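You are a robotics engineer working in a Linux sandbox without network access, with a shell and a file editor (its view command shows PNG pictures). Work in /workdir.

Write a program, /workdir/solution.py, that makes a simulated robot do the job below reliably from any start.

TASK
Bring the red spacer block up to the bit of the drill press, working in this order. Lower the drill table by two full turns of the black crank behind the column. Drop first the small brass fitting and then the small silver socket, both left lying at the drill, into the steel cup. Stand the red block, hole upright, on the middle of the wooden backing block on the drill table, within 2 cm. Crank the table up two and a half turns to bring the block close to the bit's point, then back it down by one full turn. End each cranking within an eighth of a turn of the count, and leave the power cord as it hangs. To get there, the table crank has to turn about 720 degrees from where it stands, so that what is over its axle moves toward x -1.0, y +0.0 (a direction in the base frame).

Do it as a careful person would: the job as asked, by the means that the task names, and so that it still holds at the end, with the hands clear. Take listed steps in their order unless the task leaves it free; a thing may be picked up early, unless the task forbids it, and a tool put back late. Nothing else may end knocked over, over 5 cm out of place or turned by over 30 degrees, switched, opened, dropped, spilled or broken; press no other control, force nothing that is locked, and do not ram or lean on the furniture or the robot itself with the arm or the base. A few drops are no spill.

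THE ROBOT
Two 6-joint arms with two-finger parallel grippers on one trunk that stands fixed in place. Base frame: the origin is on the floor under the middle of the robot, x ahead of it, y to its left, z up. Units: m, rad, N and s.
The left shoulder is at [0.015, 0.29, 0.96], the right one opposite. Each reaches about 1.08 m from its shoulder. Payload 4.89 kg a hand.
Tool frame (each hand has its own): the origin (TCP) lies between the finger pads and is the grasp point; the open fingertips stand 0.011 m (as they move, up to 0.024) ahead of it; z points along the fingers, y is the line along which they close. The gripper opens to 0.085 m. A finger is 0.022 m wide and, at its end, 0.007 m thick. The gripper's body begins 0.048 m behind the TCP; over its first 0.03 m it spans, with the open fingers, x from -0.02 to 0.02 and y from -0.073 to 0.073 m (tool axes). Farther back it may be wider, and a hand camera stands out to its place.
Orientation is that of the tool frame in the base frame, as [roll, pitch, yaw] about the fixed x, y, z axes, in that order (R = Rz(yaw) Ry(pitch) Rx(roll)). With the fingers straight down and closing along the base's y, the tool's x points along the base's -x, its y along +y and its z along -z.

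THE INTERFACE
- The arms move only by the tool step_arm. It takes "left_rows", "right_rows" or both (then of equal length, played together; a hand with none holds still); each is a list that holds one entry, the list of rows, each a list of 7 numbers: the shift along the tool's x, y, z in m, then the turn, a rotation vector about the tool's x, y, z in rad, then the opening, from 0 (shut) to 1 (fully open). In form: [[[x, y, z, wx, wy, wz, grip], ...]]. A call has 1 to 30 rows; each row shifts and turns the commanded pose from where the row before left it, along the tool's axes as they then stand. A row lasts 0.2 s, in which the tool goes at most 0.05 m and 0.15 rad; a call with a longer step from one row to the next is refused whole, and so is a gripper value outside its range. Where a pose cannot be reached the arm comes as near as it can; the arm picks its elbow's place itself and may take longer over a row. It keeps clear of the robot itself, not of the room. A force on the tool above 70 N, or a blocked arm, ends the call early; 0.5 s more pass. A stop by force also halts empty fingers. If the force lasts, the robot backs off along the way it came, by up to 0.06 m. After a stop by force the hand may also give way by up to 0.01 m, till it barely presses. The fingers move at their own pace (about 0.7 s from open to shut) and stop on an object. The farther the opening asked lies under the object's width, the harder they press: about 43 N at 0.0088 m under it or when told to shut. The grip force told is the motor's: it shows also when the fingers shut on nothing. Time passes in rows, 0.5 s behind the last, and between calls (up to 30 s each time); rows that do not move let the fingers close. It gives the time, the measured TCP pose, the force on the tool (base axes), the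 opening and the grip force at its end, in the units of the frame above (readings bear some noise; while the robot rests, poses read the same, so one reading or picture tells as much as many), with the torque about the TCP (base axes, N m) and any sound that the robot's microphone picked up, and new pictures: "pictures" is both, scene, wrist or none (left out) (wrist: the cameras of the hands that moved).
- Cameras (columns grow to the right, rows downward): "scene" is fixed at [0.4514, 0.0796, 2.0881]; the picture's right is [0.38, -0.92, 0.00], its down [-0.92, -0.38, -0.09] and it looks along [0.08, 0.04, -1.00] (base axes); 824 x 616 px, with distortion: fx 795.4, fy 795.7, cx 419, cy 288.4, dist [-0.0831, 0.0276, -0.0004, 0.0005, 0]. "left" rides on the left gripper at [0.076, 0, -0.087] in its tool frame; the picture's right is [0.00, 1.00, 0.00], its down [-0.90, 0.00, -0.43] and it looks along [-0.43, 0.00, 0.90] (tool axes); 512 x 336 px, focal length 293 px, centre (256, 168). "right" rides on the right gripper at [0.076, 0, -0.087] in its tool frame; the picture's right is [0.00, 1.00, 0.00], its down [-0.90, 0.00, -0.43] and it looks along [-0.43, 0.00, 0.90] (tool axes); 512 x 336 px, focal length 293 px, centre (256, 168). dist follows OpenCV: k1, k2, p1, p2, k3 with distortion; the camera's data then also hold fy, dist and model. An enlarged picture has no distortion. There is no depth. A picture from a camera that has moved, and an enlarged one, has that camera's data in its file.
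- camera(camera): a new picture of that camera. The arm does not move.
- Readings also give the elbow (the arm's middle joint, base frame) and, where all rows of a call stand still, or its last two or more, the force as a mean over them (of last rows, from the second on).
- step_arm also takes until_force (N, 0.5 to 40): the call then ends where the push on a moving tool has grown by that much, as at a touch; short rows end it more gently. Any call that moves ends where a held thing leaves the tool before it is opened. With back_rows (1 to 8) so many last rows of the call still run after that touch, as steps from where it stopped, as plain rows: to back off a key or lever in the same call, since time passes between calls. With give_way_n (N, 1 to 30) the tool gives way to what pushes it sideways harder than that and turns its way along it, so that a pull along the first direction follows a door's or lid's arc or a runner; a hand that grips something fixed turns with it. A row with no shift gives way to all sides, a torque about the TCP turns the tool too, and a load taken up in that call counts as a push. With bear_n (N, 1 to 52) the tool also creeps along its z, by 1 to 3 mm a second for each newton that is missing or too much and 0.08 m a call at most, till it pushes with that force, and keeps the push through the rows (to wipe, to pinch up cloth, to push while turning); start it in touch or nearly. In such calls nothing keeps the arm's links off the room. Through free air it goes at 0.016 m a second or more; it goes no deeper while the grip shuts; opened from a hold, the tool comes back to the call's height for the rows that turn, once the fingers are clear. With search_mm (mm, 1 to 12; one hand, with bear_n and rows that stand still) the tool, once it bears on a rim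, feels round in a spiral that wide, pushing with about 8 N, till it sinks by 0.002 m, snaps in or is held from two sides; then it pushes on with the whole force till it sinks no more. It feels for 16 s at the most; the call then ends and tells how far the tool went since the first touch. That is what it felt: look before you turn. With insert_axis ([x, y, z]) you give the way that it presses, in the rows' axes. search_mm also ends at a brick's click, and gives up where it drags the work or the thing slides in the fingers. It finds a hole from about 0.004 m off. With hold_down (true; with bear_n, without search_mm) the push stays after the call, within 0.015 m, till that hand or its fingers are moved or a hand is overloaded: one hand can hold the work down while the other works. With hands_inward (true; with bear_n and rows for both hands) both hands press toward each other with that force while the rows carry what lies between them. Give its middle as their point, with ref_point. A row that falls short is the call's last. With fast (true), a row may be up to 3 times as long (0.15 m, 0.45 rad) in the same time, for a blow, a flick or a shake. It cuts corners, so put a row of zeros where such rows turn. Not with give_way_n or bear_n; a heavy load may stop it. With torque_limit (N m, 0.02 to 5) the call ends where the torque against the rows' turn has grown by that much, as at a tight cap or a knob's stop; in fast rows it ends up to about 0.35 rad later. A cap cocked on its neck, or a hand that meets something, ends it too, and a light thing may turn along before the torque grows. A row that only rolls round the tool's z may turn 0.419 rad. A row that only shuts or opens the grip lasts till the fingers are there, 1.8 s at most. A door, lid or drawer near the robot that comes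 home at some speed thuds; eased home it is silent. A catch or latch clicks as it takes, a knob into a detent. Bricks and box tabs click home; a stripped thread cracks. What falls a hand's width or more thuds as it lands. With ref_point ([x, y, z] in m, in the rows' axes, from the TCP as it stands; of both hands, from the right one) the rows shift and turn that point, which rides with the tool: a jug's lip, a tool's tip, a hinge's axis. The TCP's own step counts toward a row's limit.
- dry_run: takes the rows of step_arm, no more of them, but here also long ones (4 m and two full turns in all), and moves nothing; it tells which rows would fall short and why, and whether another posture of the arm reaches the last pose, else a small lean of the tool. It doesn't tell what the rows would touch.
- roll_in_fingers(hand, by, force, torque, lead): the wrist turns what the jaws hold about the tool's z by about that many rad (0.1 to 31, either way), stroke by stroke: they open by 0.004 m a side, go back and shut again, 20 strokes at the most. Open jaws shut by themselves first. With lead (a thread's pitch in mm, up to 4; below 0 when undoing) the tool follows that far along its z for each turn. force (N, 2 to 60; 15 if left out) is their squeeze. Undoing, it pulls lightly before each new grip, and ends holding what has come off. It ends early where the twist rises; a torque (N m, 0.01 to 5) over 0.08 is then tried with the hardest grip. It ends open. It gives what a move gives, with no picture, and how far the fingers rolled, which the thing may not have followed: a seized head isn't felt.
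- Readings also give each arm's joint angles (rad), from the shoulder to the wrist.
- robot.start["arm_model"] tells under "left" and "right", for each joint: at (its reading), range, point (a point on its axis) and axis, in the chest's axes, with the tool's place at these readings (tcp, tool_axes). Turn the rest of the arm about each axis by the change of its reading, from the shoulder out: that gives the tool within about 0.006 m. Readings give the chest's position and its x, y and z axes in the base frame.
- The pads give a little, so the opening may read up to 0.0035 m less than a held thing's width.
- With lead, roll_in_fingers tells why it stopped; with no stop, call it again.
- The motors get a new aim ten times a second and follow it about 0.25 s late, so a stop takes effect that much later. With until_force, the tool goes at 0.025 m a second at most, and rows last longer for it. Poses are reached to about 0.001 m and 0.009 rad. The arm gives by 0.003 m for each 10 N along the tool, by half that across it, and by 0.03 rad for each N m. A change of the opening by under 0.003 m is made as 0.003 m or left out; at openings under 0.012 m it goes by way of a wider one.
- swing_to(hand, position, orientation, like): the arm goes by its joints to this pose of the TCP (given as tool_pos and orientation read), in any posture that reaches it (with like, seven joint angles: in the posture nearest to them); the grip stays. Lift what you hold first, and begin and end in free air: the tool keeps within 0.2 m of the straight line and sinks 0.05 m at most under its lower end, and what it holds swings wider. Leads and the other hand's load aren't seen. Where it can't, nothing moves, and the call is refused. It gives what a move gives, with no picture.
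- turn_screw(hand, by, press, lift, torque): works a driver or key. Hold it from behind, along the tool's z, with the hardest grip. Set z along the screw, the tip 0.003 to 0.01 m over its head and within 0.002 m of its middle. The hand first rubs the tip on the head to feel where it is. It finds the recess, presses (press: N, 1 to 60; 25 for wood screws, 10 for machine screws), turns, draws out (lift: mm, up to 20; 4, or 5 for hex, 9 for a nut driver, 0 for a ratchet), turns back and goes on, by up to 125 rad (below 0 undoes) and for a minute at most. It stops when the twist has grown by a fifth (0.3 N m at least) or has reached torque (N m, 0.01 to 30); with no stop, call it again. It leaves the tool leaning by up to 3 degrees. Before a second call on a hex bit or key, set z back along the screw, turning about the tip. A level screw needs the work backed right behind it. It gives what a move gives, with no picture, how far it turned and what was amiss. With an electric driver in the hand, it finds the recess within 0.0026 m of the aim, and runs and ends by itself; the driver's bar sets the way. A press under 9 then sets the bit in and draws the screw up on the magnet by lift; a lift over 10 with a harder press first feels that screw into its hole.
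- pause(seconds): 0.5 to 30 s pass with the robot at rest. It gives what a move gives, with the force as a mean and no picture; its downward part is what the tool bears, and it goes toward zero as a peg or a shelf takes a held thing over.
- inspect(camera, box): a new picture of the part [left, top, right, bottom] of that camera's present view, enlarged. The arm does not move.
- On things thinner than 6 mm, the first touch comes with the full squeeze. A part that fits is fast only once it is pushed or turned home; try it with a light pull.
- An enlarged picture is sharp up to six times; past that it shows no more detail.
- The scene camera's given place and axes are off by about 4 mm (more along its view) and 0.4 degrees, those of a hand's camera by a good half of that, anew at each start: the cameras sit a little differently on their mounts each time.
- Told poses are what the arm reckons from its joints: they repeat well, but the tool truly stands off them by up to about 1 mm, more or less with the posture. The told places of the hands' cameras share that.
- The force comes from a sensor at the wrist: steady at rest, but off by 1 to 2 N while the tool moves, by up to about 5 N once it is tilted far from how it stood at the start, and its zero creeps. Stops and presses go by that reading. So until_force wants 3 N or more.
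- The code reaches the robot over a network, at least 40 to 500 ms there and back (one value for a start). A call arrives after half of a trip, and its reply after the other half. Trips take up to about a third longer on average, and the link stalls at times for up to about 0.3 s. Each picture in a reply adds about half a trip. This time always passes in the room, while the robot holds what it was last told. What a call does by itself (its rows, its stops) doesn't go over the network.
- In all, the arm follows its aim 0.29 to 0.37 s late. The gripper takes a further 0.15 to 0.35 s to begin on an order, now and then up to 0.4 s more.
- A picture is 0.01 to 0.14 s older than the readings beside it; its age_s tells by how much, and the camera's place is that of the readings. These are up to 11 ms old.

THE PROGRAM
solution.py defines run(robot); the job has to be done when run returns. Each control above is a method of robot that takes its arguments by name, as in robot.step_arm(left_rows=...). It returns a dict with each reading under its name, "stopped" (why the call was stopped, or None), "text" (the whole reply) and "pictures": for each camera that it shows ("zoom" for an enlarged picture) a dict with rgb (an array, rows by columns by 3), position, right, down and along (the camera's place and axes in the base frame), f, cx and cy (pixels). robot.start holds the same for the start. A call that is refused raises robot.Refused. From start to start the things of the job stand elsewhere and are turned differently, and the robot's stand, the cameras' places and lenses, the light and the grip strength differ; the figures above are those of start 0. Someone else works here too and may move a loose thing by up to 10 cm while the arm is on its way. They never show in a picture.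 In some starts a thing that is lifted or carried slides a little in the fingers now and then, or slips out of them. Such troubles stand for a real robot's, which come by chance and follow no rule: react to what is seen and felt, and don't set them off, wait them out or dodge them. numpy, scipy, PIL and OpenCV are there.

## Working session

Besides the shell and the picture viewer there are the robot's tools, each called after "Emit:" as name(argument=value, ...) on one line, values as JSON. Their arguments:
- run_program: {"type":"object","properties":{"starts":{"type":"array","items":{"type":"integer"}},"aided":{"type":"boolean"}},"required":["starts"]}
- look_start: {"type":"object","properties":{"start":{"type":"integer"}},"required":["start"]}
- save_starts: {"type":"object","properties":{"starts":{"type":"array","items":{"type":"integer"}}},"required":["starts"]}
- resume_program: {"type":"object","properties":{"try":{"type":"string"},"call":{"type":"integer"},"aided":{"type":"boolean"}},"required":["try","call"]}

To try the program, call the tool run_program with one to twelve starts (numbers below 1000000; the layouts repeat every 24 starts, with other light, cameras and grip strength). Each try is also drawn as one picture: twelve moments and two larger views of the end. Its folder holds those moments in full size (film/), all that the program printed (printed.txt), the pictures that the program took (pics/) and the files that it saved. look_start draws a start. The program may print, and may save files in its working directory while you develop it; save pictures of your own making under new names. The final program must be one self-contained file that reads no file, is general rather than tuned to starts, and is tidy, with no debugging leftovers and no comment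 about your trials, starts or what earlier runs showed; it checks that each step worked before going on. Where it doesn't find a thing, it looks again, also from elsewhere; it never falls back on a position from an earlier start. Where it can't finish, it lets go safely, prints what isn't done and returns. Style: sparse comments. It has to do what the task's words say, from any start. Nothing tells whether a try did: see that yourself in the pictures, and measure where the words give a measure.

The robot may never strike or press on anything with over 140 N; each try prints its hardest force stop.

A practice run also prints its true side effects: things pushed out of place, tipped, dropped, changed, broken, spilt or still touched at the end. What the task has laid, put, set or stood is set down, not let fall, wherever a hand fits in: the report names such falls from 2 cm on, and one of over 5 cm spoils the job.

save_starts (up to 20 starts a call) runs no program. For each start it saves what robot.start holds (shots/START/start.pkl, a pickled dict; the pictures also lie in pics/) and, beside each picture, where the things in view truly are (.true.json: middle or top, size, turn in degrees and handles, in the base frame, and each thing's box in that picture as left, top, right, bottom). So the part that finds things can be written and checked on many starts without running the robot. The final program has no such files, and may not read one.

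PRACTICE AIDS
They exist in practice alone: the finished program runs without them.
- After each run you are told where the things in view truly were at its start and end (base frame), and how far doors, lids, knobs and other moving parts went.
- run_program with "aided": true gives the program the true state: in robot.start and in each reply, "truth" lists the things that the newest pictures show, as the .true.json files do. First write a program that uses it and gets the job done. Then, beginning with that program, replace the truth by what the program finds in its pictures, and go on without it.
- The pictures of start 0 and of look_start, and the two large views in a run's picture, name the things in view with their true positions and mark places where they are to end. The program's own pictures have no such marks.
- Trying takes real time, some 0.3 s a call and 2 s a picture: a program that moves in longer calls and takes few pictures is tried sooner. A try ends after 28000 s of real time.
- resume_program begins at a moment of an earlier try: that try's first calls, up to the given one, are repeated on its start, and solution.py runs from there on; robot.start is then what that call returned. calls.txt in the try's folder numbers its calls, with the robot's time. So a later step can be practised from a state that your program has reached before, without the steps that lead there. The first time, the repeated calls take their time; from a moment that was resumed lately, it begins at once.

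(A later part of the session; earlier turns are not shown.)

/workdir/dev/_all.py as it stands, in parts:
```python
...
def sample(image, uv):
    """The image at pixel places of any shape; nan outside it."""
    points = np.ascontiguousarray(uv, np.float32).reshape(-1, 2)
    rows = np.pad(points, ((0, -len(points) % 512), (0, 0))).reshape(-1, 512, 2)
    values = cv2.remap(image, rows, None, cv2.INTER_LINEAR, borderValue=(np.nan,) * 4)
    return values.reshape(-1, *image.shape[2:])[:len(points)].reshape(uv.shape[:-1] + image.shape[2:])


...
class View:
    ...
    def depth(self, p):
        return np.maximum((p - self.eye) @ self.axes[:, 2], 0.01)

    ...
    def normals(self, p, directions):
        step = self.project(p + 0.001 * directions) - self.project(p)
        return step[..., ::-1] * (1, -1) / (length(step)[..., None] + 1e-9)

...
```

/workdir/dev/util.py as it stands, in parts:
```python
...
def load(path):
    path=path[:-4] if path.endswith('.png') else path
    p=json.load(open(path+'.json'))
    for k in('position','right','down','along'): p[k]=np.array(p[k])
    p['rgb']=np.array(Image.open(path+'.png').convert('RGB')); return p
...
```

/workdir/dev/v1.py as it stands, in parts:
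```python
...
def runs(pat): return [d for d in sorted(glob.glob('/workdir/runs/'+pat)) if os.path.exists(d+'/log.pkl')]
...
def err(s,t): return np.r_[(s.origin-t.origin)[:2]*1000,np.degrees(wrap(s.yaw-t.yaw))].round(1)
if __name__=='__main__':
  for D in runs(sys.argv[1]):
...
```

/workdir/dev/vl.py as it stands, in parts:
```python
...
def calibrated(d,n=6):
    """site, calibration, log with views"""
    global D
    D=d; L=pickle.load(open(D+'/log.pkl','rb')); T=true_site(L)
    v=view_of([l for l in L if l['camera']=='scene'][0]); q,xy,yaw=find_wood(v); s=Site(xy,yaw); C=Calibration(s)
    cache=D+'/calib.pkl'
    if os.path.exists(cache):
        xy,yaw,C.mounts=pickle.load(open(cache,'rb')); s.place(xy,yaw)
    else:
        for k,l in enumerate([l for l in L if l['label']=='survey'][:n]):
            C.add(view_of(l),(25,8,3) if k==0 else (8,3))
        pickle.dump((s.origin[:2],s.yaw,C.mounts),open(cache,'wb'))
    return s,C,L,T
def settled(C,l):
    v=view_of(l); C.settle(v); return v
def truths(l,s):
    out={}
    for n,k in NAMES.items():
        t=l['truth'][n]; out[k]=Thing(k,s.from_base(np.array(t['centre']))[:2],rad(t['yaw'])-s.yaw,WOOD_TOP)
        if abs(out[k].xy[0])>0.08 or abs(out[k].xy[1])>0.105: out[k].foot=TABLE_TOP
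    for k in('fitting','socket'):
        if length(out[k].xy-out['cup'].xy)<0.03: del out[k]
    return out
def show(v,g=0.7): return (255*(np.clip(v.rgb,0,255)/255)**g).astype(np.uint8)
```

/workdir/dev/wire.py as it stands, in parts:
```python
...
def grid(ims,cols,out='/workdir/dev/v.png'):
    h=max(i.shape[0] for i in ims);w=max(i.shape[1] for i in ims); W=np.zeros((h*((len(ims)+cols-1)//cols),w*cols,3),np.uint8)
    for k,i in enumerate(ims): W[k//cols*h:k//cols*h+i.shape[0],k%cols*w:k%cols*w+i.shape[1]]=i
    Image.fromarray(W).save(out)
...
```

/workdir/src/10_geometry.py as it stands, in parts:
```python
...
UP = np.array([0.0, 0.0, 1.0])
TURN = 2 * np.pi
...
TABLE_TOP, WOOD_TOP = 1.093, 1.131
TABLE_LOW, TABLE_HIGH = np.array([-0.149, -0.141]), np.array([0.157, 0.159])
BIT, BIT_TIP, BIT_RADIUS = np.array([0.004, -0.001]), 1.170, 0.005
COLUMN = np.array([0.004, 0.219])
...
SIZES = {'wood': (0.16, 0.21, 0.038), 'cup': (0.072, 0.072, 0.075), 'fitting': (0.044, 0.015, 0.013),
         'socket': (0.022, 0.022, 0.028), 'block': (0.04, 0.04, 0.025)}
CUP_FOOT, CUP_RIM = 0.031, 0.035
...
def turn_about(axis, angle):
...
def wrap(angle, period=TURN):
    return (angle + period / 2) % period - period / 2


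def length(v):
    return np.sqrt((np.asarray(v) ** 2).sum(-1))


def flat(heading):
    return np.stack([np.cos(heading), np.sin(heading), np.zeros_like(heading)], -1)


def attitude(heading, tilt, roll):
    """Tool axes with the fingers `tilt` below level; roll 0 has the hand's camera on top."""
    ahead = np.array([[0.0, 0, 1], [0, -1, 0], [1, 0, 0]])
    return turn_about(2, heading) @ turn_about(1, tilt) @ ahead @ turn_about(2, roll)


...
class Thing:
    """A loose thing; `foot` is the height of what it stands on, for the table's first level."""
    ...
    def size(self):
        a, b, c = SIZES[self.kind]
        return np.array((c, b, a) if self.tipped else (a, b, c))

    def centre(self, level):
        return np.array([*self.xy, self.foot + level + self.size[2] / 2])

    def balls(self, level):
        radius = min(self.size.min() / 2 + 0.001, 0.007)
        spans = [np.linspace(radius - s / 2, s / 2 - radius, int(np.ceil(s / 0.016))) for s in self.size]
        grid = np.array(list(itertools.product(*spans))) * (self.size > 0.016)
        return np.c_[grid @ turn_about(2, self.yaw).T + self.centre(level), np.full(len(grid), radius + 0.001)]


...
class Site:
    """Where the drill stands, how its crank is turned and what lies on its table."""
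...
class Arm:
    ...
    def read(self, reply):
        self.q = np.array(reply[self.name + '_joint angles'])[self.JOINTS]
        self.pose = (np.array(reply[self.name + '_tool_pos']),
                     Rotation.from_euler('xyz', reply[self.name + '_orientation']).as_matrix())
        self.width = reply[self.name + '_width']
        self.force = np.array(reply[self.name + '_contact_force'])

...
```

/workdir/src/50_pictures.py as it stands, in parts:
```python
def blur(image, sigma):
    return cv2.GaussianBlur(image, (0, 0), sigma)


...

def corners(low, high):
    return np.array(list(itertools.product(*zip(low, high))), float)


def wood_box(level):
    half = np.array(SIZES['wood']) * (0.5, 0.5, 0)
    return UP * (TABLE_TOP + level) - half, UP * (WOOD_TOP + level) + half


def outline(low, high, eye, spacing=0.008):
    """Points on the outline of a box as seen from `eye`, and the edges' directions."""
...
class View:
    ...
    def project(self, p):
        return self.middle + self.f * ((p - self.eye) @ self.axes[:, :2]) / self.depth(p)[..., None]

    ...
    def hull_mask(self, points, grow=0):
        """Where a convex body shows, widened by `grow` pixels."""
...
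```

View /workdir/dev/v.png

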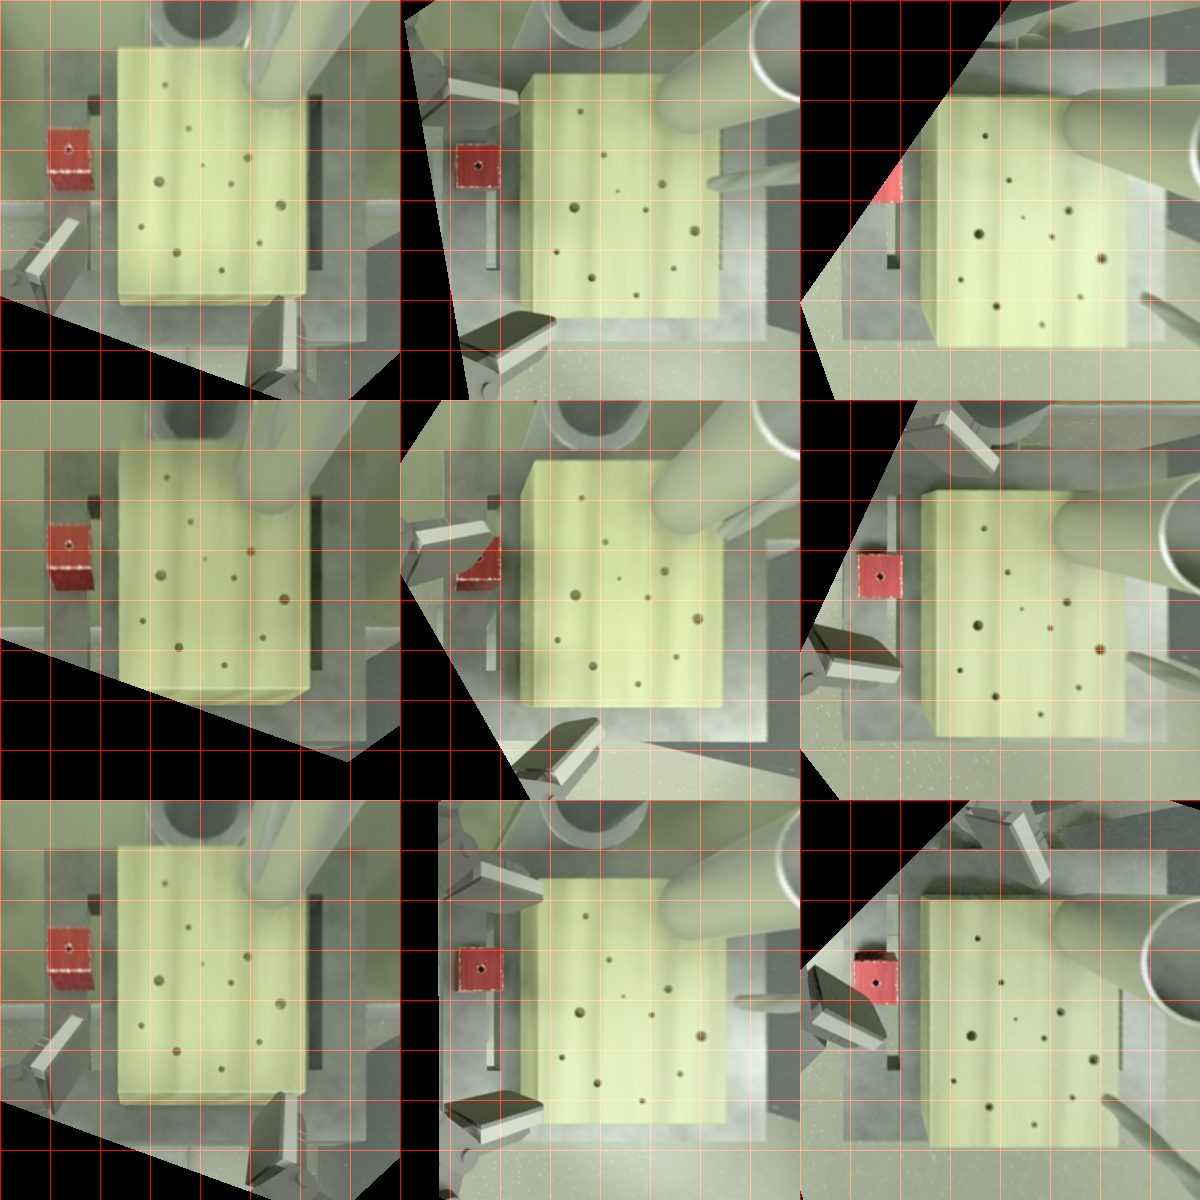

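```bash
cd /workdir; python3 - <<'EOF'
p='src/10_geometry.py'; s=open(p).read()
s=s.replace("TABLE_LOW, TABLE_HIGH = np.array([-0.149, -0.141]), np.array([0.157, 0.159])","TABLE_LOW, TABLE_HIGH = np.array([-0.156, -0.141]), np.array([0.166, 0.151])\nSLOTS = [((-0.113, -0.071), (-0.099, 0.105)), ((0.109, -0.071), (0.123, 0.105))]")
s=s.replace("""    def balls(self, level):
        radius""","""    def vertices(self, level):
        \"\"\"Corners of a convex body with the thing's outline.\"\"\"
        half = self.size / 2
        if self.kind == 'block':
            points = corners(-half, half)
        elif self.kind == 'cup':
            points = np.r_[CUP_FOOT * ring(16) - half * UP, (CUP_RIM + 0.001) * ring(16) + half * UP]
        elif self.kind == 'socket' and not self.tipped:
            points = np.r_[ring(12) - UP, ring(12) + UP] * half
        else:
            section = ring(6) * (1, 2 / np.sqrt(3), 0) if self.kind == 'fitting' else ring(12)
            points = np.roll(np.r_[section - UP, section + UP], 1, 1) * half
        return points @ turn_about(2, self.yaw).T + self.centre(level)

    def balls(self, level):
        radius""")
s=s.replace("""def attitude(""","""def ring(count):
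    return flat(np.arange(count) * TURN / count)


def corners(low, high):
    return np.array(list(itertools.product(*zip(low, high))), float)


def attitude(""")
open(p,'w').write(s)
p='src/50_pictures.py'; s=open(p).read()
s=s.replace("""def corners(low, high):
    return np.array(list(itertools.product(*zip(low, high))), float)


""","")
open(p,'w').write(s)
EOF
cat > src/55_things.py <<'EOF'


def post_vertices(xy, radius, bottom, top):
    return np.concatenate([radius * ring(12) + (*xy, z) for z in (bottom, top)])


def machine_mask(view):
    """Where the fingers, the bit and the chuck show."""
    posts = [view.hull_mask(post_vertices(*post), 3) for post in Site.POSTS[:2]]
    return view.fingers | posts[0] | posts[1]


def bare_faces(view):
    """Masks of the backing block's top, its visible sides and the table top."""
    low, high = wood_box(view.level)
    box, covered = corners(low, high), machine_mask(view)
    faces = [box[box[:, axis] == bound[axis]] for axis in (2, 0, 1) for bound, sign in ((high, 1), (low, -1))
             if sign * (view.eye - bound)[axis] > 0]
    masks = []
    for face in faces:
        masks.append(view.hull_mask(face, -2) & ~covered)
    covered |= view.hull_mask(box, 3) | view.hull_mask(post_vertices(COLUMN, 0.064, low[2] - 0.01, low[2]), 3)
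    for a, b in SLOTS:
        covered |= view.hull_mask(corners((*a, low[2]), (*b, low[2])), 3)
    return masks + [view.hull_mask(corners((*TABLE_LOW, low[2]), (*TABLE_HIGH, low[2])), -3) & ~covered]


def oddness(view, covered):
    """For each pixel how unlike the bare face around it it is, from -1 to 1; 0 where that can't be told."""
    colour = np.dstack([view.log[..., 1] / 0.2, (view.log[..., 1] - view.log[..., 2]) / 0.13])
    colour = blur(colour, 0.7)
    slope = length(np.dstack(np.gradient(colour, axis=(0, 1))))
    result = np.zeros(covered.shape, np.float32)
    for face in bare_faces(view):
        face = face & ~covered
        if face.sum() < 300:
            continue
        calm = face & (slope < 2.5 * np.median(slope[face]))
        bare = ndimage.binary_erosion(calm, iterations=1, border_value=1)
        for sigma in (20, 12, 8):
            weight = bare.astype(np.float32)
            small = [blur(cv2.resize(image, None, fx=0.25, fy=0.25, interpolation=cv2.INTER_AREA), sigma / 4)
                     for image in (colour * weight[..., None], weight)]
            ground = cv2.resize(small[0] / (small[1][..., None] + 1e-9), covered.shape[::-1])
            odd = length(colour - ground)
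            bare = calm & ndimage.binary_erosion(odd < 0.8, iterations=2, border_value=1)
        odd = np.maximum(odd, slope / (5 * np.median(slope[face])))
        odd = cv2.morphologyEx(np.where(face, odd, 0).astype(np.float32), cv2.MORPH_CLOSE, np.ones((5, 5)))
        result[face] = np.clip(2.5 * (odd[face] - 1), -1, 1)
    return result


def redness(view):
    red = view.log[..., 0] - view.log[..., 1:].max(-1)
    return np.clip((red - 0.45) / 0.2, -1, 1)
EOF
cat > dev/v3.py <<'EOF'
exec(open('/workdir/dev/vl.py').read())
ims=[]
for a in sys.argv[1:]:
    d,lab,ks=a.split(':')
    s,C,L,T=calibrated('/workdir/runs/'+d)
    for k in ks.split(','):
        l=[l for l in L if l['label'].startswith(lab)][int(k)]; v=settled(C,l); th=truths(l,s); t=time.time()
        red=redness(v)
        o=oddness(v,v.hull_mask(th['cup'].vertices(v.level),3)|ndimage.binary_dilation(red>0,iterations=4))
        im=np.dstack([np.clip(o,0,1)*255,np.clip(o,0,1)*255,np.clip(-o,0,1)*120]); im[red>0]=(255,0,0); im=im.astype(np.uint8).copy(); a=show(v)
        for x in th.values(): 
            for i in(im,): cv2.polylines(i,[cv2.convexHull((v.project(x.vertices(v.level))*16).astype(np.int32))],True,(0,255,255),1,cv2.LINE_AA,4)
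        ims+=[a,im]
print(time.time()-t)
grid(ims,4)
EOF
OMP_NUM_THREADS=1 python3 dev/v3.py 010_start3:survey:3,4,5 010_start22:survey:3,4 012_start197:survey:3,4,5 012_start208:survey:3,4
```

```text
0.0951390266418457
```

View /workdir/dev/v.png

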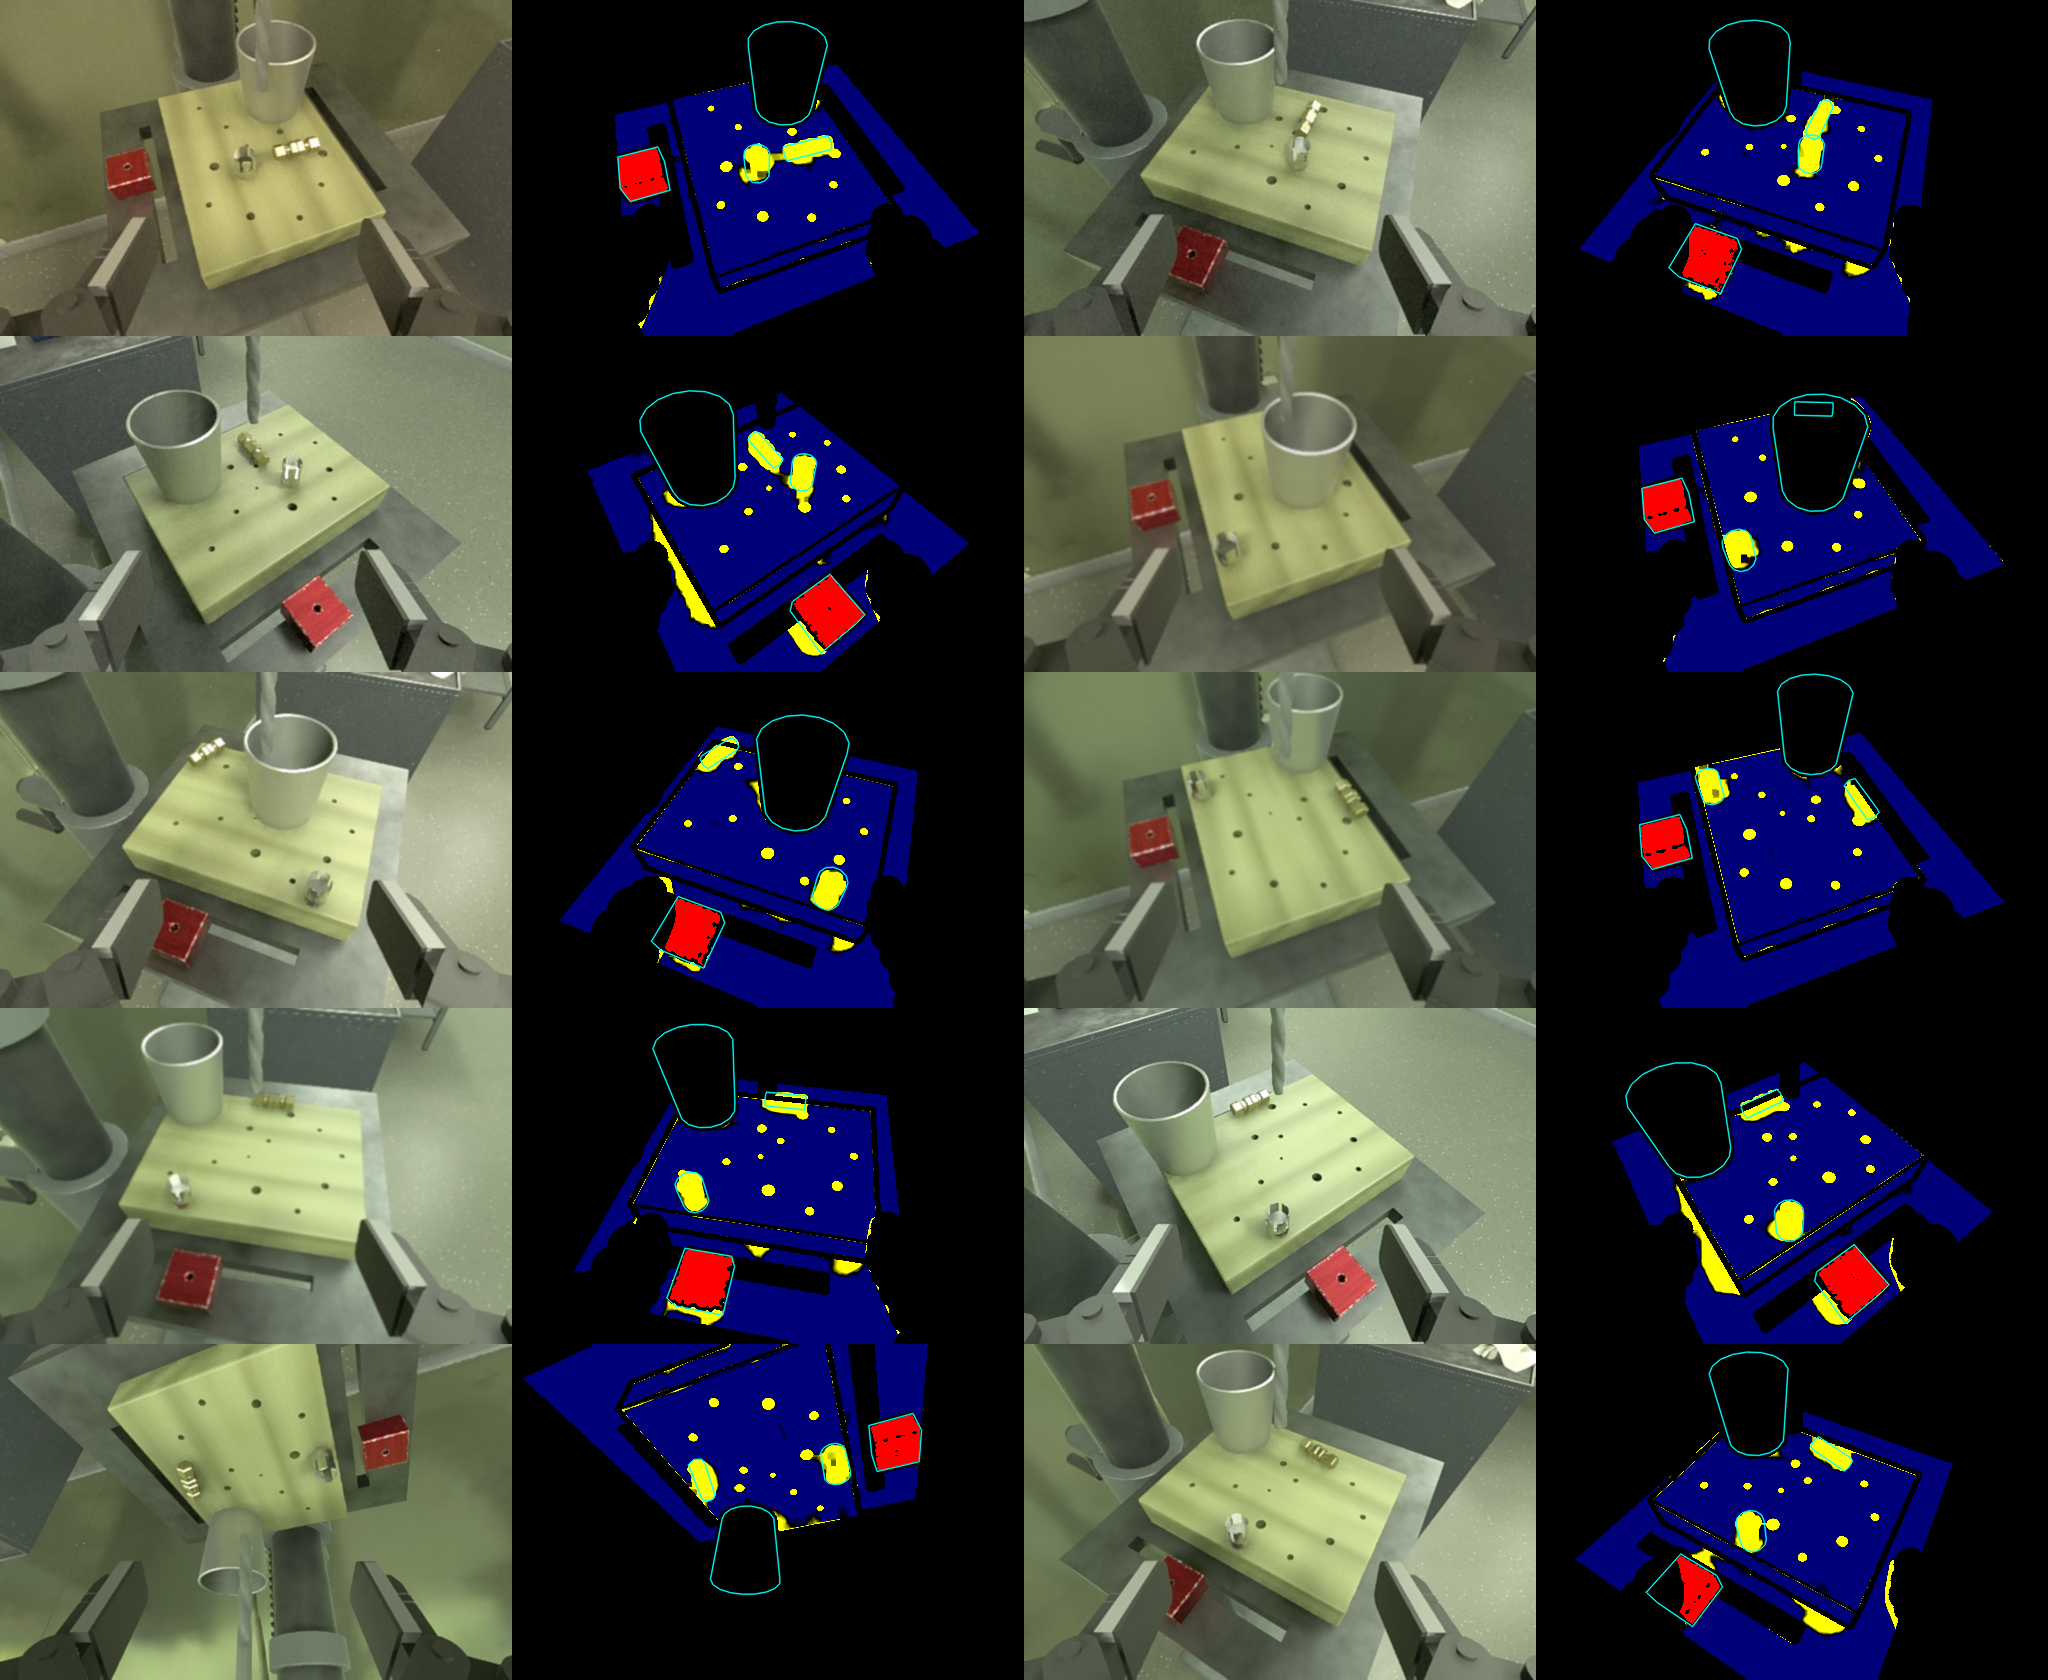

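```bash
cd /workdir; cat > src/55_things.py <<'EOF'


def post_vertices(xy, radius, bottom, top):
    return np.concatenate([radius * ring(12) + (*xy, z) for z in (bottom, top)])


def machine_mask(view):
    """Where the fingers, the bit and the chuck show."""
    posts = [view.hull_mask(post_vertices(*post), 3) for post in Site.POSTS[:2]]
    return view.fingers | posts[0] | posts[1]


def bare_faces(view):
    """Masks of the backing block's top, its visible sides and the table top."""
    low, high = wood_box(view.level)
    box = corners(low, high)
    masks = [view.hull_mask(box[box[:, axis] == bound[axis]], -3)
             for axis in range(3) for bound, sign in ((high, 1), (low, -1)) if sign * (view.eye - bound)[axis] > 0]
    others = [box, post_vertices(COLUMN, 0.064, low[2] - 0.01, low[2])]
    others += [corners((*a, low[2]), (*b, low[2])) for a, b in SLOTS]
    table = view.hull_mask(corners((*TABLE_LOW, low[2]), (*TABLE_HIGH, low[2])), -4)
    return masks + [table & ~np.any([view.hull_mask(body, 4) for body in others], 0)]


def disc(radius):
    return cv2.getStructuringElement(cv2.MORPH_ELLIPSE, (2 * radius + 1,) * 2)


def glitter(view, covered):
    """Evidence of faceted metal on the smooth faces, from -1 to 1; 0 where it can't be told."""
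    colour = blur(np.dstack([view.log[..., 1], 1.5 * (view.log[..., 1] - view.log[..., 2])]), 0.7)
    slope = length(np.dstack(np.gradient(colour, axis=(0, 1))))
    gap = int(np.clip(0.005 * view.f / length(view.eye - UP * (WOOD_TOP + view.level)), 4, 9))
    result = np.zeros(covered.shape, np.float32)
    for face in bare_faces(view):
        face &= ~covered
        if face.sum() > 200:
            busy = np.where(face, slope / max(0.035, 4 * np.median(slope[face])), 0).astype(np.float32)
            busy = cv2.morphologyEx(busy, cv2.MORPH_CLOSE, disc(gap))
            result[face] = np.clip(2.5 * (busy[face] - 1), -1, 1)
    return result


def redness(view, covered):
    """Evidence of the red block, from -1 to 1."""
    red = np.clip((view.log[..., 0] - view.log[..., 1:].max(-1) - 0.45) / 0.2, -1, 1)
    red = cv2.morphologyEx(red, cv2.MORPH_CLOSE, disc(3))
    wood = view.hull_mask(corners(*wood_box(view.level)))
    return np.maximum(red, np.select([covered, wood], [0, -0.4], -1)).astype(np.float32)


class Evidence:
    """How well a thing's outline covers what speaks for it in several views."""

    def __init__(self, views, fields, margin):
        self.views, self.margin = views, margin
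        self.fields = [blur(field, 1.0) for field in fields]
        self.sums = [np.pad(np.cumsum(np.dstack([field, np.abs(field)]), 1), ((1, 1), (1, 0), (0, 0)))
                     for field in self.fields]

    def cover(self, thing):
        """Evidence and its amount within the outline, and the outline's area, summed over the views (m^2)."""
        total, shares = np.zeros(3), (np.arange(6)[:, None] + 0.5) / 6
        for view, sums in zip(self.views, self.sums):
            centre = thing.centre(view.level)
            hull = cv2.convexHull(view.project(thing.vertices(view.level, self.margin)).astype(np.float32))[:, 0]
            steps = np.roll(hull, -1, 0) - hull
            uv = hull[:, None] + shares * steps[:, None] + (0.5, 1)
            values = np.dstack([sample(sums, np.clip(uv, 0, np.array(sums.shape[1::-1]) - 1.001)), uv[..., 0]])
            total += steps[:, 1] @ values.mean(1) * (view.depth(centre) / view.f) ** 2
        return total

    def seeds(self, height, count):
        """The likeliest places for something of that height."""
        xy, foot = table_grid(0.003)
        scores = sum(np.nan_to_num(sample(blur(field, 4), view.project(np.c_[xy, foot + view.level + height / 2])))
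                     for view, field in zip(self.views, self.fields))
        for _ in range(count):
            k = scores.argmax()
            yield xy[k], foot[k]
            scores[length(xy - xy[k]) < 0.016] = -np.inf

    def fit(self, thing):
        """(quality, thing) after a local fit."""
        def moved(x):
            return replace(thing, xy=x[:2], yaw=x[2] / 0.015)

        start = np.r_[thing.xy, 0.015 * thing.yaw]
        best = optimize.minimize(lambda x: -self.cover(moved(x))[0], start, method='Nelder-Mead',
                                 options={'initial_simplex': start + 0.004 * np.eye(4, 3), 'xatol': 2e-4, 'fatol': 1})
        return -best.fun, moved(best.x)

    def search(self, kind, tipped=False, count=5):
        """Fits at the likeliest places, the best first."""
        found = []
        for xy, foot in self.seeds(Thing(kind, None, tipped=tipped).size[2], count):
            turned = [Thing(kind, xy, yaw, foot, tipped) for yaw in np.arange(8) * np.pi / 8]
            found.append(self.fit(max(turned, key=lambda thing: self.cover(thing)[0])))
        return sorted(found, key=lambda fit: -fit[0])


def table_grid(spacing):
    """Places all over the table and the height of what a thing would stand on there."""
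    xy = np.stack(np.meshgrid(*map(np.arange, TABLE_LOW, TABLE_HIGH, (spacing,) * 2)), -1).reshape(-1, 2)
    return xy, np.where((np.abs(xy) < np.array(SIZES['wood'][:2]) / 2 + 0.002).all(1), WOOD_TOP, TABLE_TOP)


class Edges:
    """Tells how clearly a picture has edges along given lines."""

    def __init__(self, view, softness):
        self.view = view
        down, right = np.gradient(view.log, axis=(0, 1))
        self.tensor = blur(np.dstack([(right * right).mean(-1), (right * down).mean(-1), (down * down).mean(-1)]), softness)
        self.floor = max(0.02, 2 * np.sqrt(np.median(self.tensor[..., 0] + self.tensor[..., 2])))
        self.tensor[view.fingers] = np.nan

    def along(self, points, directions):
        """From -1 to 1 for each point; nan where it isn't seen."""
        xx, xy, yy = np.moveaxis(sample(self.tensor, self.view.project(points)), -1, 0)
        x, y = np.moveaxis(self.view.normals(points, directions), -1, 0)
        return ((xx - yy) * (x * x - y * y) + 4 * xy * x * y) / (xx + yy + self.floor ** 2)


def cup_edges(edges, xy, foot):
    """How well the rim and the flanks of a cup at each place show, for each point on them."""
    view, height = edges.view, SIZES['cup'][2]
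    base = np.c_[xy, foot + view.level][:, None]
    out = ring(32)
    parts = [edges.along(base + height * UP + RIM_RADIUS * out, np.cross(UP, out))]
    toward = view.eye - base
    flare = (CUP_RIM - CUP_FOOT) / height
    turn = np.arccos(np.clip((CUP_FOOT + flare * toward[..., 2]) / length(toward[..., :2]), -1, 1))
    for side in (-1, 1):
        out = flat(np.arctan2(toward[..., 1], toward[..., 0]) + side * turn)
        rise = UP + flare * out
        parts.append(edges.along(base + CUP_FOOT * out + np.linspace(0.005, 0.065, 8)[:, None] * rise, rise))
    return np.concatenate(parts, 1)

RIM_RADIUS = 0.0345

def find_cup(views):
    """(quality, cup) by its rim and flanks."""
    xy, foot = table_grid(0.003)
    free = (foot == WOOD_TOP) | (np.abs(xy) > np.array(SIZES['wood'][:2]) / 2 + 0.028).any(1)
    xy, foot = xy[free], foot[free]
    for softness in (2.0, 1.2):
        marks = np.concatenate([cup_edges(Edges(view, softness), xy, foot) for view in views], 1)
        k = np.nansum(marks, 1).argmax()
        cup = Thing('cup', xy[k], 0.0, foot[k])
        xy = cup.xy + np.array(list(itertools.product(np.linspace(-0.004, 0.004, 17), repeat=2)))
        foot = np.full(len(xy), cup.foot)
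    return np.nansum(marks[k]) / max(np.isfinite(marks[k]).sum(), 24), cup
EOF
python3 - <<'EOF'
p='/workdir/src/10_geometry.py'; s=open(p).read()
s=s.replace("def vertices(self, level):","def vertices(self, level, margin=0.0):").replace('''        half = self.size / 2
        if self.kind == 'block':''','''        half = self.size / 2 + margin
        if self.kind == 'block':''')
open(p,'w').write(s)
EOF
cat > dev/v4.py <<'EOF'
exec(open('/workdir/dev/vl.py').read())
def surveys(L):
    S=[l for l in L if l['label']=='survey']
    return [S[k:k+3] for k in range(0,len(S)-2,3)]
def e(a,b,per): return '%4.1f'%(1000*length(a.xy-b.xy))+('/%3.0f'%np.degrees(wrap(a.yaw-b.yaw,per)) if per else '')
if __name__=='__main__':
 for d in sum([runs(p) for p in sys.argv[1:]],[]):
    if len(surveys(pickle.load(open(d+'/log.pkl','rb'))))<2: continue
    s,C,L,T=calibrated(d)
    for n,S in enumerate(surveys(L)):
        if n not in (1,3): continue
        t=time.time(); V=[settled(C,l) for l in S]; th=truths(S[-1],s)
        q,cup=find_cup(V); o=['cup %.2f'%q,e(cup,th['cup'],0)]
        cov=[machine_mask(v)|v.hull_mask(cup.vertices(v.level),4) for v in V]
        R=Evidence(V,[redness(v,c) for v,c in zip(V,cov)],0.0)
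        q,b=R.search('block',count=2)[0]; c=R.cover(b); o+=['| blk %.2f %.2f'%(c[0]/c[2],R.search('block',True,2)[0][0]/q),e(b,th['block'],np.pi/2)]
        G=Evidence(V,[glitter(v,c|v.hull_mask(b.vertices(v.level),5)) for v,c in zip(V,cov)],0.0015)
        for k,tp in(('fitting',0),('socket',0),('socket',1)):
            F=G.search(k,tp); o+=['|',k[0]+'t'*tp]
            for name in('fitting','socket'):
                m=[f for f in F if name in th and length(f[1].xy-th[name].xy)<0.015]
                c=G.cover(m[0][1]) if m else None
                o+=[('%.2f'%(c[0]/c[2]) if m else ' -  ')]+([e(m[0][1],th[name],np.pi*(k=='fitting'))] if m and name==k and not tp else [])
            m=[f for f in F if all(name not in th or length(f[1].xy-th[name].xy)>0.02 for name in('fitting','socket'))]
            if m: c=G.cover(m[0][1]); o+=['x%.2f'%(c[0]/c[2])]
        print(d[-12:].replace('start',''),n,*o,'%.1fs'%(time.time()-t),flush=True)
EOF
OMP_NUM_THREADS=1 python3 dev/v4.py '012*' > dev/o1.txt 2>&1 & OMP_NUM_THREADS=1 python3 dev/v4.py '010*' '007*' > dev/o2.txt 2>&1; wait; cat dev/o1.txt dev/o2.txt
```

```text
012_193 1 cup 0.83  2.1 | blk 0.59 0.82  1.3/  1 | f 0.94  1.1/  1 0.31 | s 0.45 0.62  1.6 | st 0.65 0.52 1.4s
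012_193 3 cup 0.84  2.0 | blk 0.59 0.82  0.7/ 11 | f  -    -   x0.01 | s  -    -   x0.01 | st  -    -   x0.05 1.3s
012_196 1 cup 0.79  4.7 | blk 0.74 0.78  0.6/  4 | f 0.90  4.6/  0 0.49 | s 0.30 0.65  2.4 | st 0.61 0.62 1.0s
012_196 3 cup 0.78  4.8 | blk 0.75 0.78  0.1/  3 | f  -    -   x0.08 | s  -    -   x0.04 | st  -    -   x0.05 1.0s
012_197 1 cup 0.82  2.9 | blk 0.68 0.85  0.9/ -1 | f 0.67  7.2/-10 0.41 x0.44 | s 0.28 0.65  1.7 x0.24 | st 0.53 0.53 x0.40 1.6s
012_197 3 cup 0.82  1.8 | blk 0.68 0.85  0.9/  2 | f  -    -   x0.01 | s  -    -   x0.00 | st  -    -   x0.04 1.2s
012_198 1 cup 0.79  1.0 | blk 0.72 0.84  0.9/  3 | f 0.91  3.1/ -1 0.24 | s 0.32 0.53  1.0 | st 0.58 0.37 x0.02 1.3s
012_198 3 cup 0.79  1.0 | blk 0.73 0.82  1.1/  0 | f  -    -   x0.04 | s  -    -   x0.00 | st  -    -   x0.02 1.3s
012_200 1 cup 0.76  1.9 | blk 0.60 0.81  1.3/ -1 | f 0.84  1.2/  0 0.21 | s 0.31 0.41  0.9 | st 0.49 0.30 1.6s
012_200 3 cup 0.78  0.8 | blk 0.60 0.87  2.4/ -1 | f  -    -   x0.07 | s  -    -   x0.00 | st  -    -   x0.01 2.4s
012_201 1 cup 0.78  1.9 | blk 0.69 0.83  0.1/ -1 | f 0.81  1.1/ -1 0.34 x0.36 | s 0.39 0.57  1.4 x0.35 | st 0.63 0.44 x0.39 1.3s
012_201 3 cup 0.79  1.9 | blk 0.69 0.84  0.6/ -1 | f  -    -   x0.05 | s  -    -   x0.00 | st  -    -   x0.03 1.9s
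012_204 1 cup 0.79  1.9 | blk 0.72 0.80  0.7/ -0 | f 0.94  1.1/  2 0.33 x0.34 | s 0.27 0.58  1.9 | st 0.54 0.42 1.6s
012_204 3 cup 0.79  1.2 | blk 0.72 0.82  0.9/  3 | f  -    -   x0.05 | s  -    -   x0.00 | st  -    -   x0.03 2.0s
012_205 1 cup 0.76  4.2 | blk 0.78 0.75  0.9/  3 | f 0.81  2.4/  0 0.36 | s 0.43 0.64  0.6 | st 0.57 0.49 1.7s
012_205 3 cup 0.76  3.8 | blk 0.79 0.75  1.0/  3 | f  -    -   x0.08 | s  -    -   x0.03 | st  -    -   x0.05 1.3s
012_207 1 cup 0.77  1.0 | blk 0.67 0.82  0.5/  0 | f 0.80  2.2/  2 0.43 | s 0.33 0.61  2.8 | st 0.49 0.60 1.7s
012_207 3 cup 0.77  1.4 | blk 0.68 0.83  0.2/  2 | f  -    -   x0.05 | s  -    -   x0.00 | st  -    -   x0.04 2.3s
012_208 1 cup 0.78  2.0 | blk 0.65 0.79  1.1/  1 | f 0.89  1.8/ -0 0.41 x0.37 | s 0.54 0.62  1.8 x0.41 | st 0.76 0.50 x0.44 1.6s
012_208 3 cup 0.77  2.5 | blk 0.66 0.80  1.0/  2 | f  -    -   x-0.12 | s  -    -   x0.01 | st  -    -   x0.06 2.0s
012_210 1 cup 0.80  2.0 | blk 0.60 0.75  1.4/ -1 | f 0.91  1.3/  2 0.34 | s 0.39 0.57  0.9 | st 0.57 0.45 1.7s
012_215 1 cup 0.80  1.9 | blk 0.73 0.77  0.8/  0 | f 0.92  0.9/  3 0.31 | s 0.35 0.66  1.7 | st 0.62 0.49 1.2s
012_215 3 cup 0.80  2.6 | blk 0.73 0.81  0.8/  2 | f  -    -   x0.09 | s  -    -   x0.00 | st  -    -   x0.04 1.1s
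010_100 1 cup 0.76  1.3 | blk 0.66 0.83  0.8/  0 | f 0.87  1.3/  2 0.34 | s 0.23 0.59  1.5 | st 0.49 0.47 1.5s
010_100 3 cup 0.76  0.6 | blk 0.66 0.84  0.4/  1 | f  -    -   x0.03 | s  -    -   x0.00 | st  -    -   x0.04 2.7s
010_107 1 cup 0.81  2.8 | blk 0.70 0.81  1.4/  0 | f 0.91  0.3/ -3 0.36 x0.38 | s 0.45 0.69  2.4 x0.44 | st 0.70 0.55 x0.48 1.4s
010_107 3 cup 0.80  2.6 | blk 0.69 0.81  0.6/  1 | f  -    -   x0.07 | s  -    -   x0.00 | st  -    -   x0.05 1.6s
/010_22 1 cup 0.77  1.0 | blk 0.69 0.81  0.8/ -0 | f 0.47  2.0/  0 0.24 x0.29 | s 0.27 0.55  2.1 x0.30 | st 0.38 0.44 x0.38 1.2s
/010_22 3 cup 0.78  0.9 | blk 0.67 0.82  0.8/ -1 | f  -   0.33 x0.06 | s  -   0.62  2.5 x0.01 | st  -   0.51 x0.06 1.3s
/010_23 1 cup 0.75  1.3 | blk 0.70 0.84  1.2/  3 | f 0.90  0.3/  4 0.27 | s 0.31 0.57  1.4 | st 0.58 0.44 1.0s
s/010_3 1 cup 0.75  1.6 | blk 0.71 0.86  0.3/  1 | f 0.93  0.7/ -5  -   x0.69 | s 0.42 0.55  2.1 | st 0.60 0.36 x0.36 1.6s
s/010_3 3 cup 0.77  1.3 | blk 0.72 0.83  0.7/  1 | f  -    -   x0.06 | s  -    -   x0.00 | st  -    -   x0.05 3.5s
s/007_0 1 cup 0.79  1.6 | blk 0.69 0.80  0.7/  4 | f 0.90  0.6/  1 0.39 | s 0.38 0.58  1.2 | st 0.59 0.45 1.6s
s/007_0 3 cup 0.81  0.9 | blk 0.68 0.80  0.4/ -2 | f  -    -   x0.06 | s  -    -   x0.00 | st  -    -   x0.04 3.1s
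/007_10 1 cup 0.74  1.0 | blk 0.69 0.83  1.0/ -1 | f 0.93  1.5/ -0 0.34 | s 0.43 0.58  0.4 | st 0.62 0.48 1.7s
/007_10 3 cup 0.74  1.3 | blk 0.70 0.82  1.2/  1 | f  -    -   x0.03 | s  -    -   x0.00 | st  -    -   x0.04 2.7s
s/007_2 1 cup 0.79  1.2 | blk 0.65 0.83  0.2/ -2 | f 0.93  0.6/  1 0.39 | s 0.46 0.58  1.9 | st 0.65 0.45 1.2s
s/007_2 3 cup 0.77  1.6 | blk 0.64 0.86  0.2/ -1 | f  -    -   x0.05 | s  -    -   x0.00 | st  -    -   x0.05 1.4s
/007_22 1 cup 0.76  1.2 | blk 0.69 0.81  0.9/  5 | f 0.46  0.9/  1 0.26 x0.27 | s 0.26 0.56  2.2 x0.29 | st 0.38 0.45 x0.37 1.5s
/007_22 3 cup 0.77  1.3 | blk 0.68 0.81  0.9/ -1 | f  -   0.30 x0.05 | s  -   0.60  2.6 x0.00 | st  -   0.49 x0.05 1.5s
/007_23 1 cup 0.74  2.2 | blk 0.74 0.81  0.4/ -0 | f 0.88  0.4/  3 0.22 | s 0.27 0.54  0.3 | st 0.54 0.38 1.1s
/007_23 3 cup 0.74  1.6 | blk 0.73 0.82  1.1/  4 | f  -    -   x0.12 | s  -    -   x0.00 | st  -    -   x0.04 1.4s
s/007_3 1 cup 0.76  1.7 | blk 0.73 0.82  0.8/  1 | f 0.92  0.5/ -4  -   x0.63 | s 0.41 0.48  1.6 | st 0.58 0.31 x0.31 1.0s
s/007_5 1 cup 0.76  0.9 | blk 0.70 0.83  1.9/  2 | f 0.63  7.3/-11 0.36 x0.44 | s 0.24 0.60  3.2 x0.20 | st 0.48 0.48 x0.37 1.5s
s/007_6 1 cup 0.79  1.7 | blk 0.72 0.82  1.4/  3 | f 0.92  3.5/ -0 0.23 x0.07 | s 0.35 0.58  2.2 x0.00 | st 0.59 0.43 x0.06 1.0s
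```

```bash
cd /workdir; cat > dev/v5.py <<'EOF'
exec(open('/workdir/dev/v4.py').read().split("if __name__")[0])
ims=[]
for d in runs('012*')[:8]:
    s,C,L,T=calibrated(d); S=surveys(L)[1]; V=[settled(C,l) for l in S]; th=truths(S[-1],s)
    q,cup=find_cup(V); t=S[-1]['truth']['oil cup']
    print(d[-3:],((cup.xy-th['cup'].xy)*1000).round(1),t['size'],t['yaw'],[((find_cup([v])[1].xy-th['cup'].xy)*1000).round(1) for v in V])
    if d[-3:] in('196','205','198'):
      for v in V:
        c=v.project(th['cup'].centre(v.level)); o=np.clip(c-(75,80),0,(512-150,336-160)).astype(int)
        im=cv2.resize(show(v)[o[1]:o[1]+160,o[0]:o[0]+150],None,fx=3,fy=3,interpolation=cv2.INTER_CUBIC)
        for x,col in((th['cup'],(255,0,255)),(cup,(0,255,255))):
            for p in v.project(np.r_[RIM_RADIUS*ring(32)+0.075*UP,CUP_FOOT*ring(32)]+(*x.xy,x.foot+v.level)): cv2.circle(im,((p-o+0.5)*3-0.5).round().astype(int).tolist(),1,col,-1)
        ims.append(im)
grid(ims,3)
EOF
OMP_NUM_THREADS=1 python3 dev/v5.py
```

```text
193 [0.9 1.9] [0.072, 0.07, 0.075] 90.0 [array([1.9, 5.9]), array([2.9, 2.9]), array([-0.1,  1.9])]
196 [3.6 3. ] [0.072, 0.07, 0.075] 85.0 [array([2.6, 6. ]), array([3.6, 2. ]), array([4.6, 3. ])]
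197 [2.8 0.7] [0.072, 0.07, 0.075] 90.0 [array([2.8, 3.2]), array([3.8, 1.7]), array([ 2.8, -0.3])]
198 [1.  0.3] [0.072, 0.07, 0.075] 103.0 [array([1.5, 2.3]), array([2. , 0.8]), array([ 2. , -0.7])]
200 [0.7 1.7] [0.072, 0.07, 0.075] 90.0 [array([2.2, 4.2]), array([1.2, 1.7]), array([-0.8,  1.7])]
201 [1.2 1.4] [0.072, 0.07, 0.075] -93.0 [array([1.7, 4.9]), array([1.7, 1.9]), array([2.2, 0.9])]
204 [1.4 1.3] [0.072, 0.07, 0.075] 173.0 [array([1.4, 4.3]), array([2.9, 1.8]), array([0.4, 1.3])]
205 [4.  1.5] [0.072, 0.07, 0.075] -10.0 [array([-0. , -3.5]), array([ 1.5, -0.5]), array([5.5, 1. ])]
```

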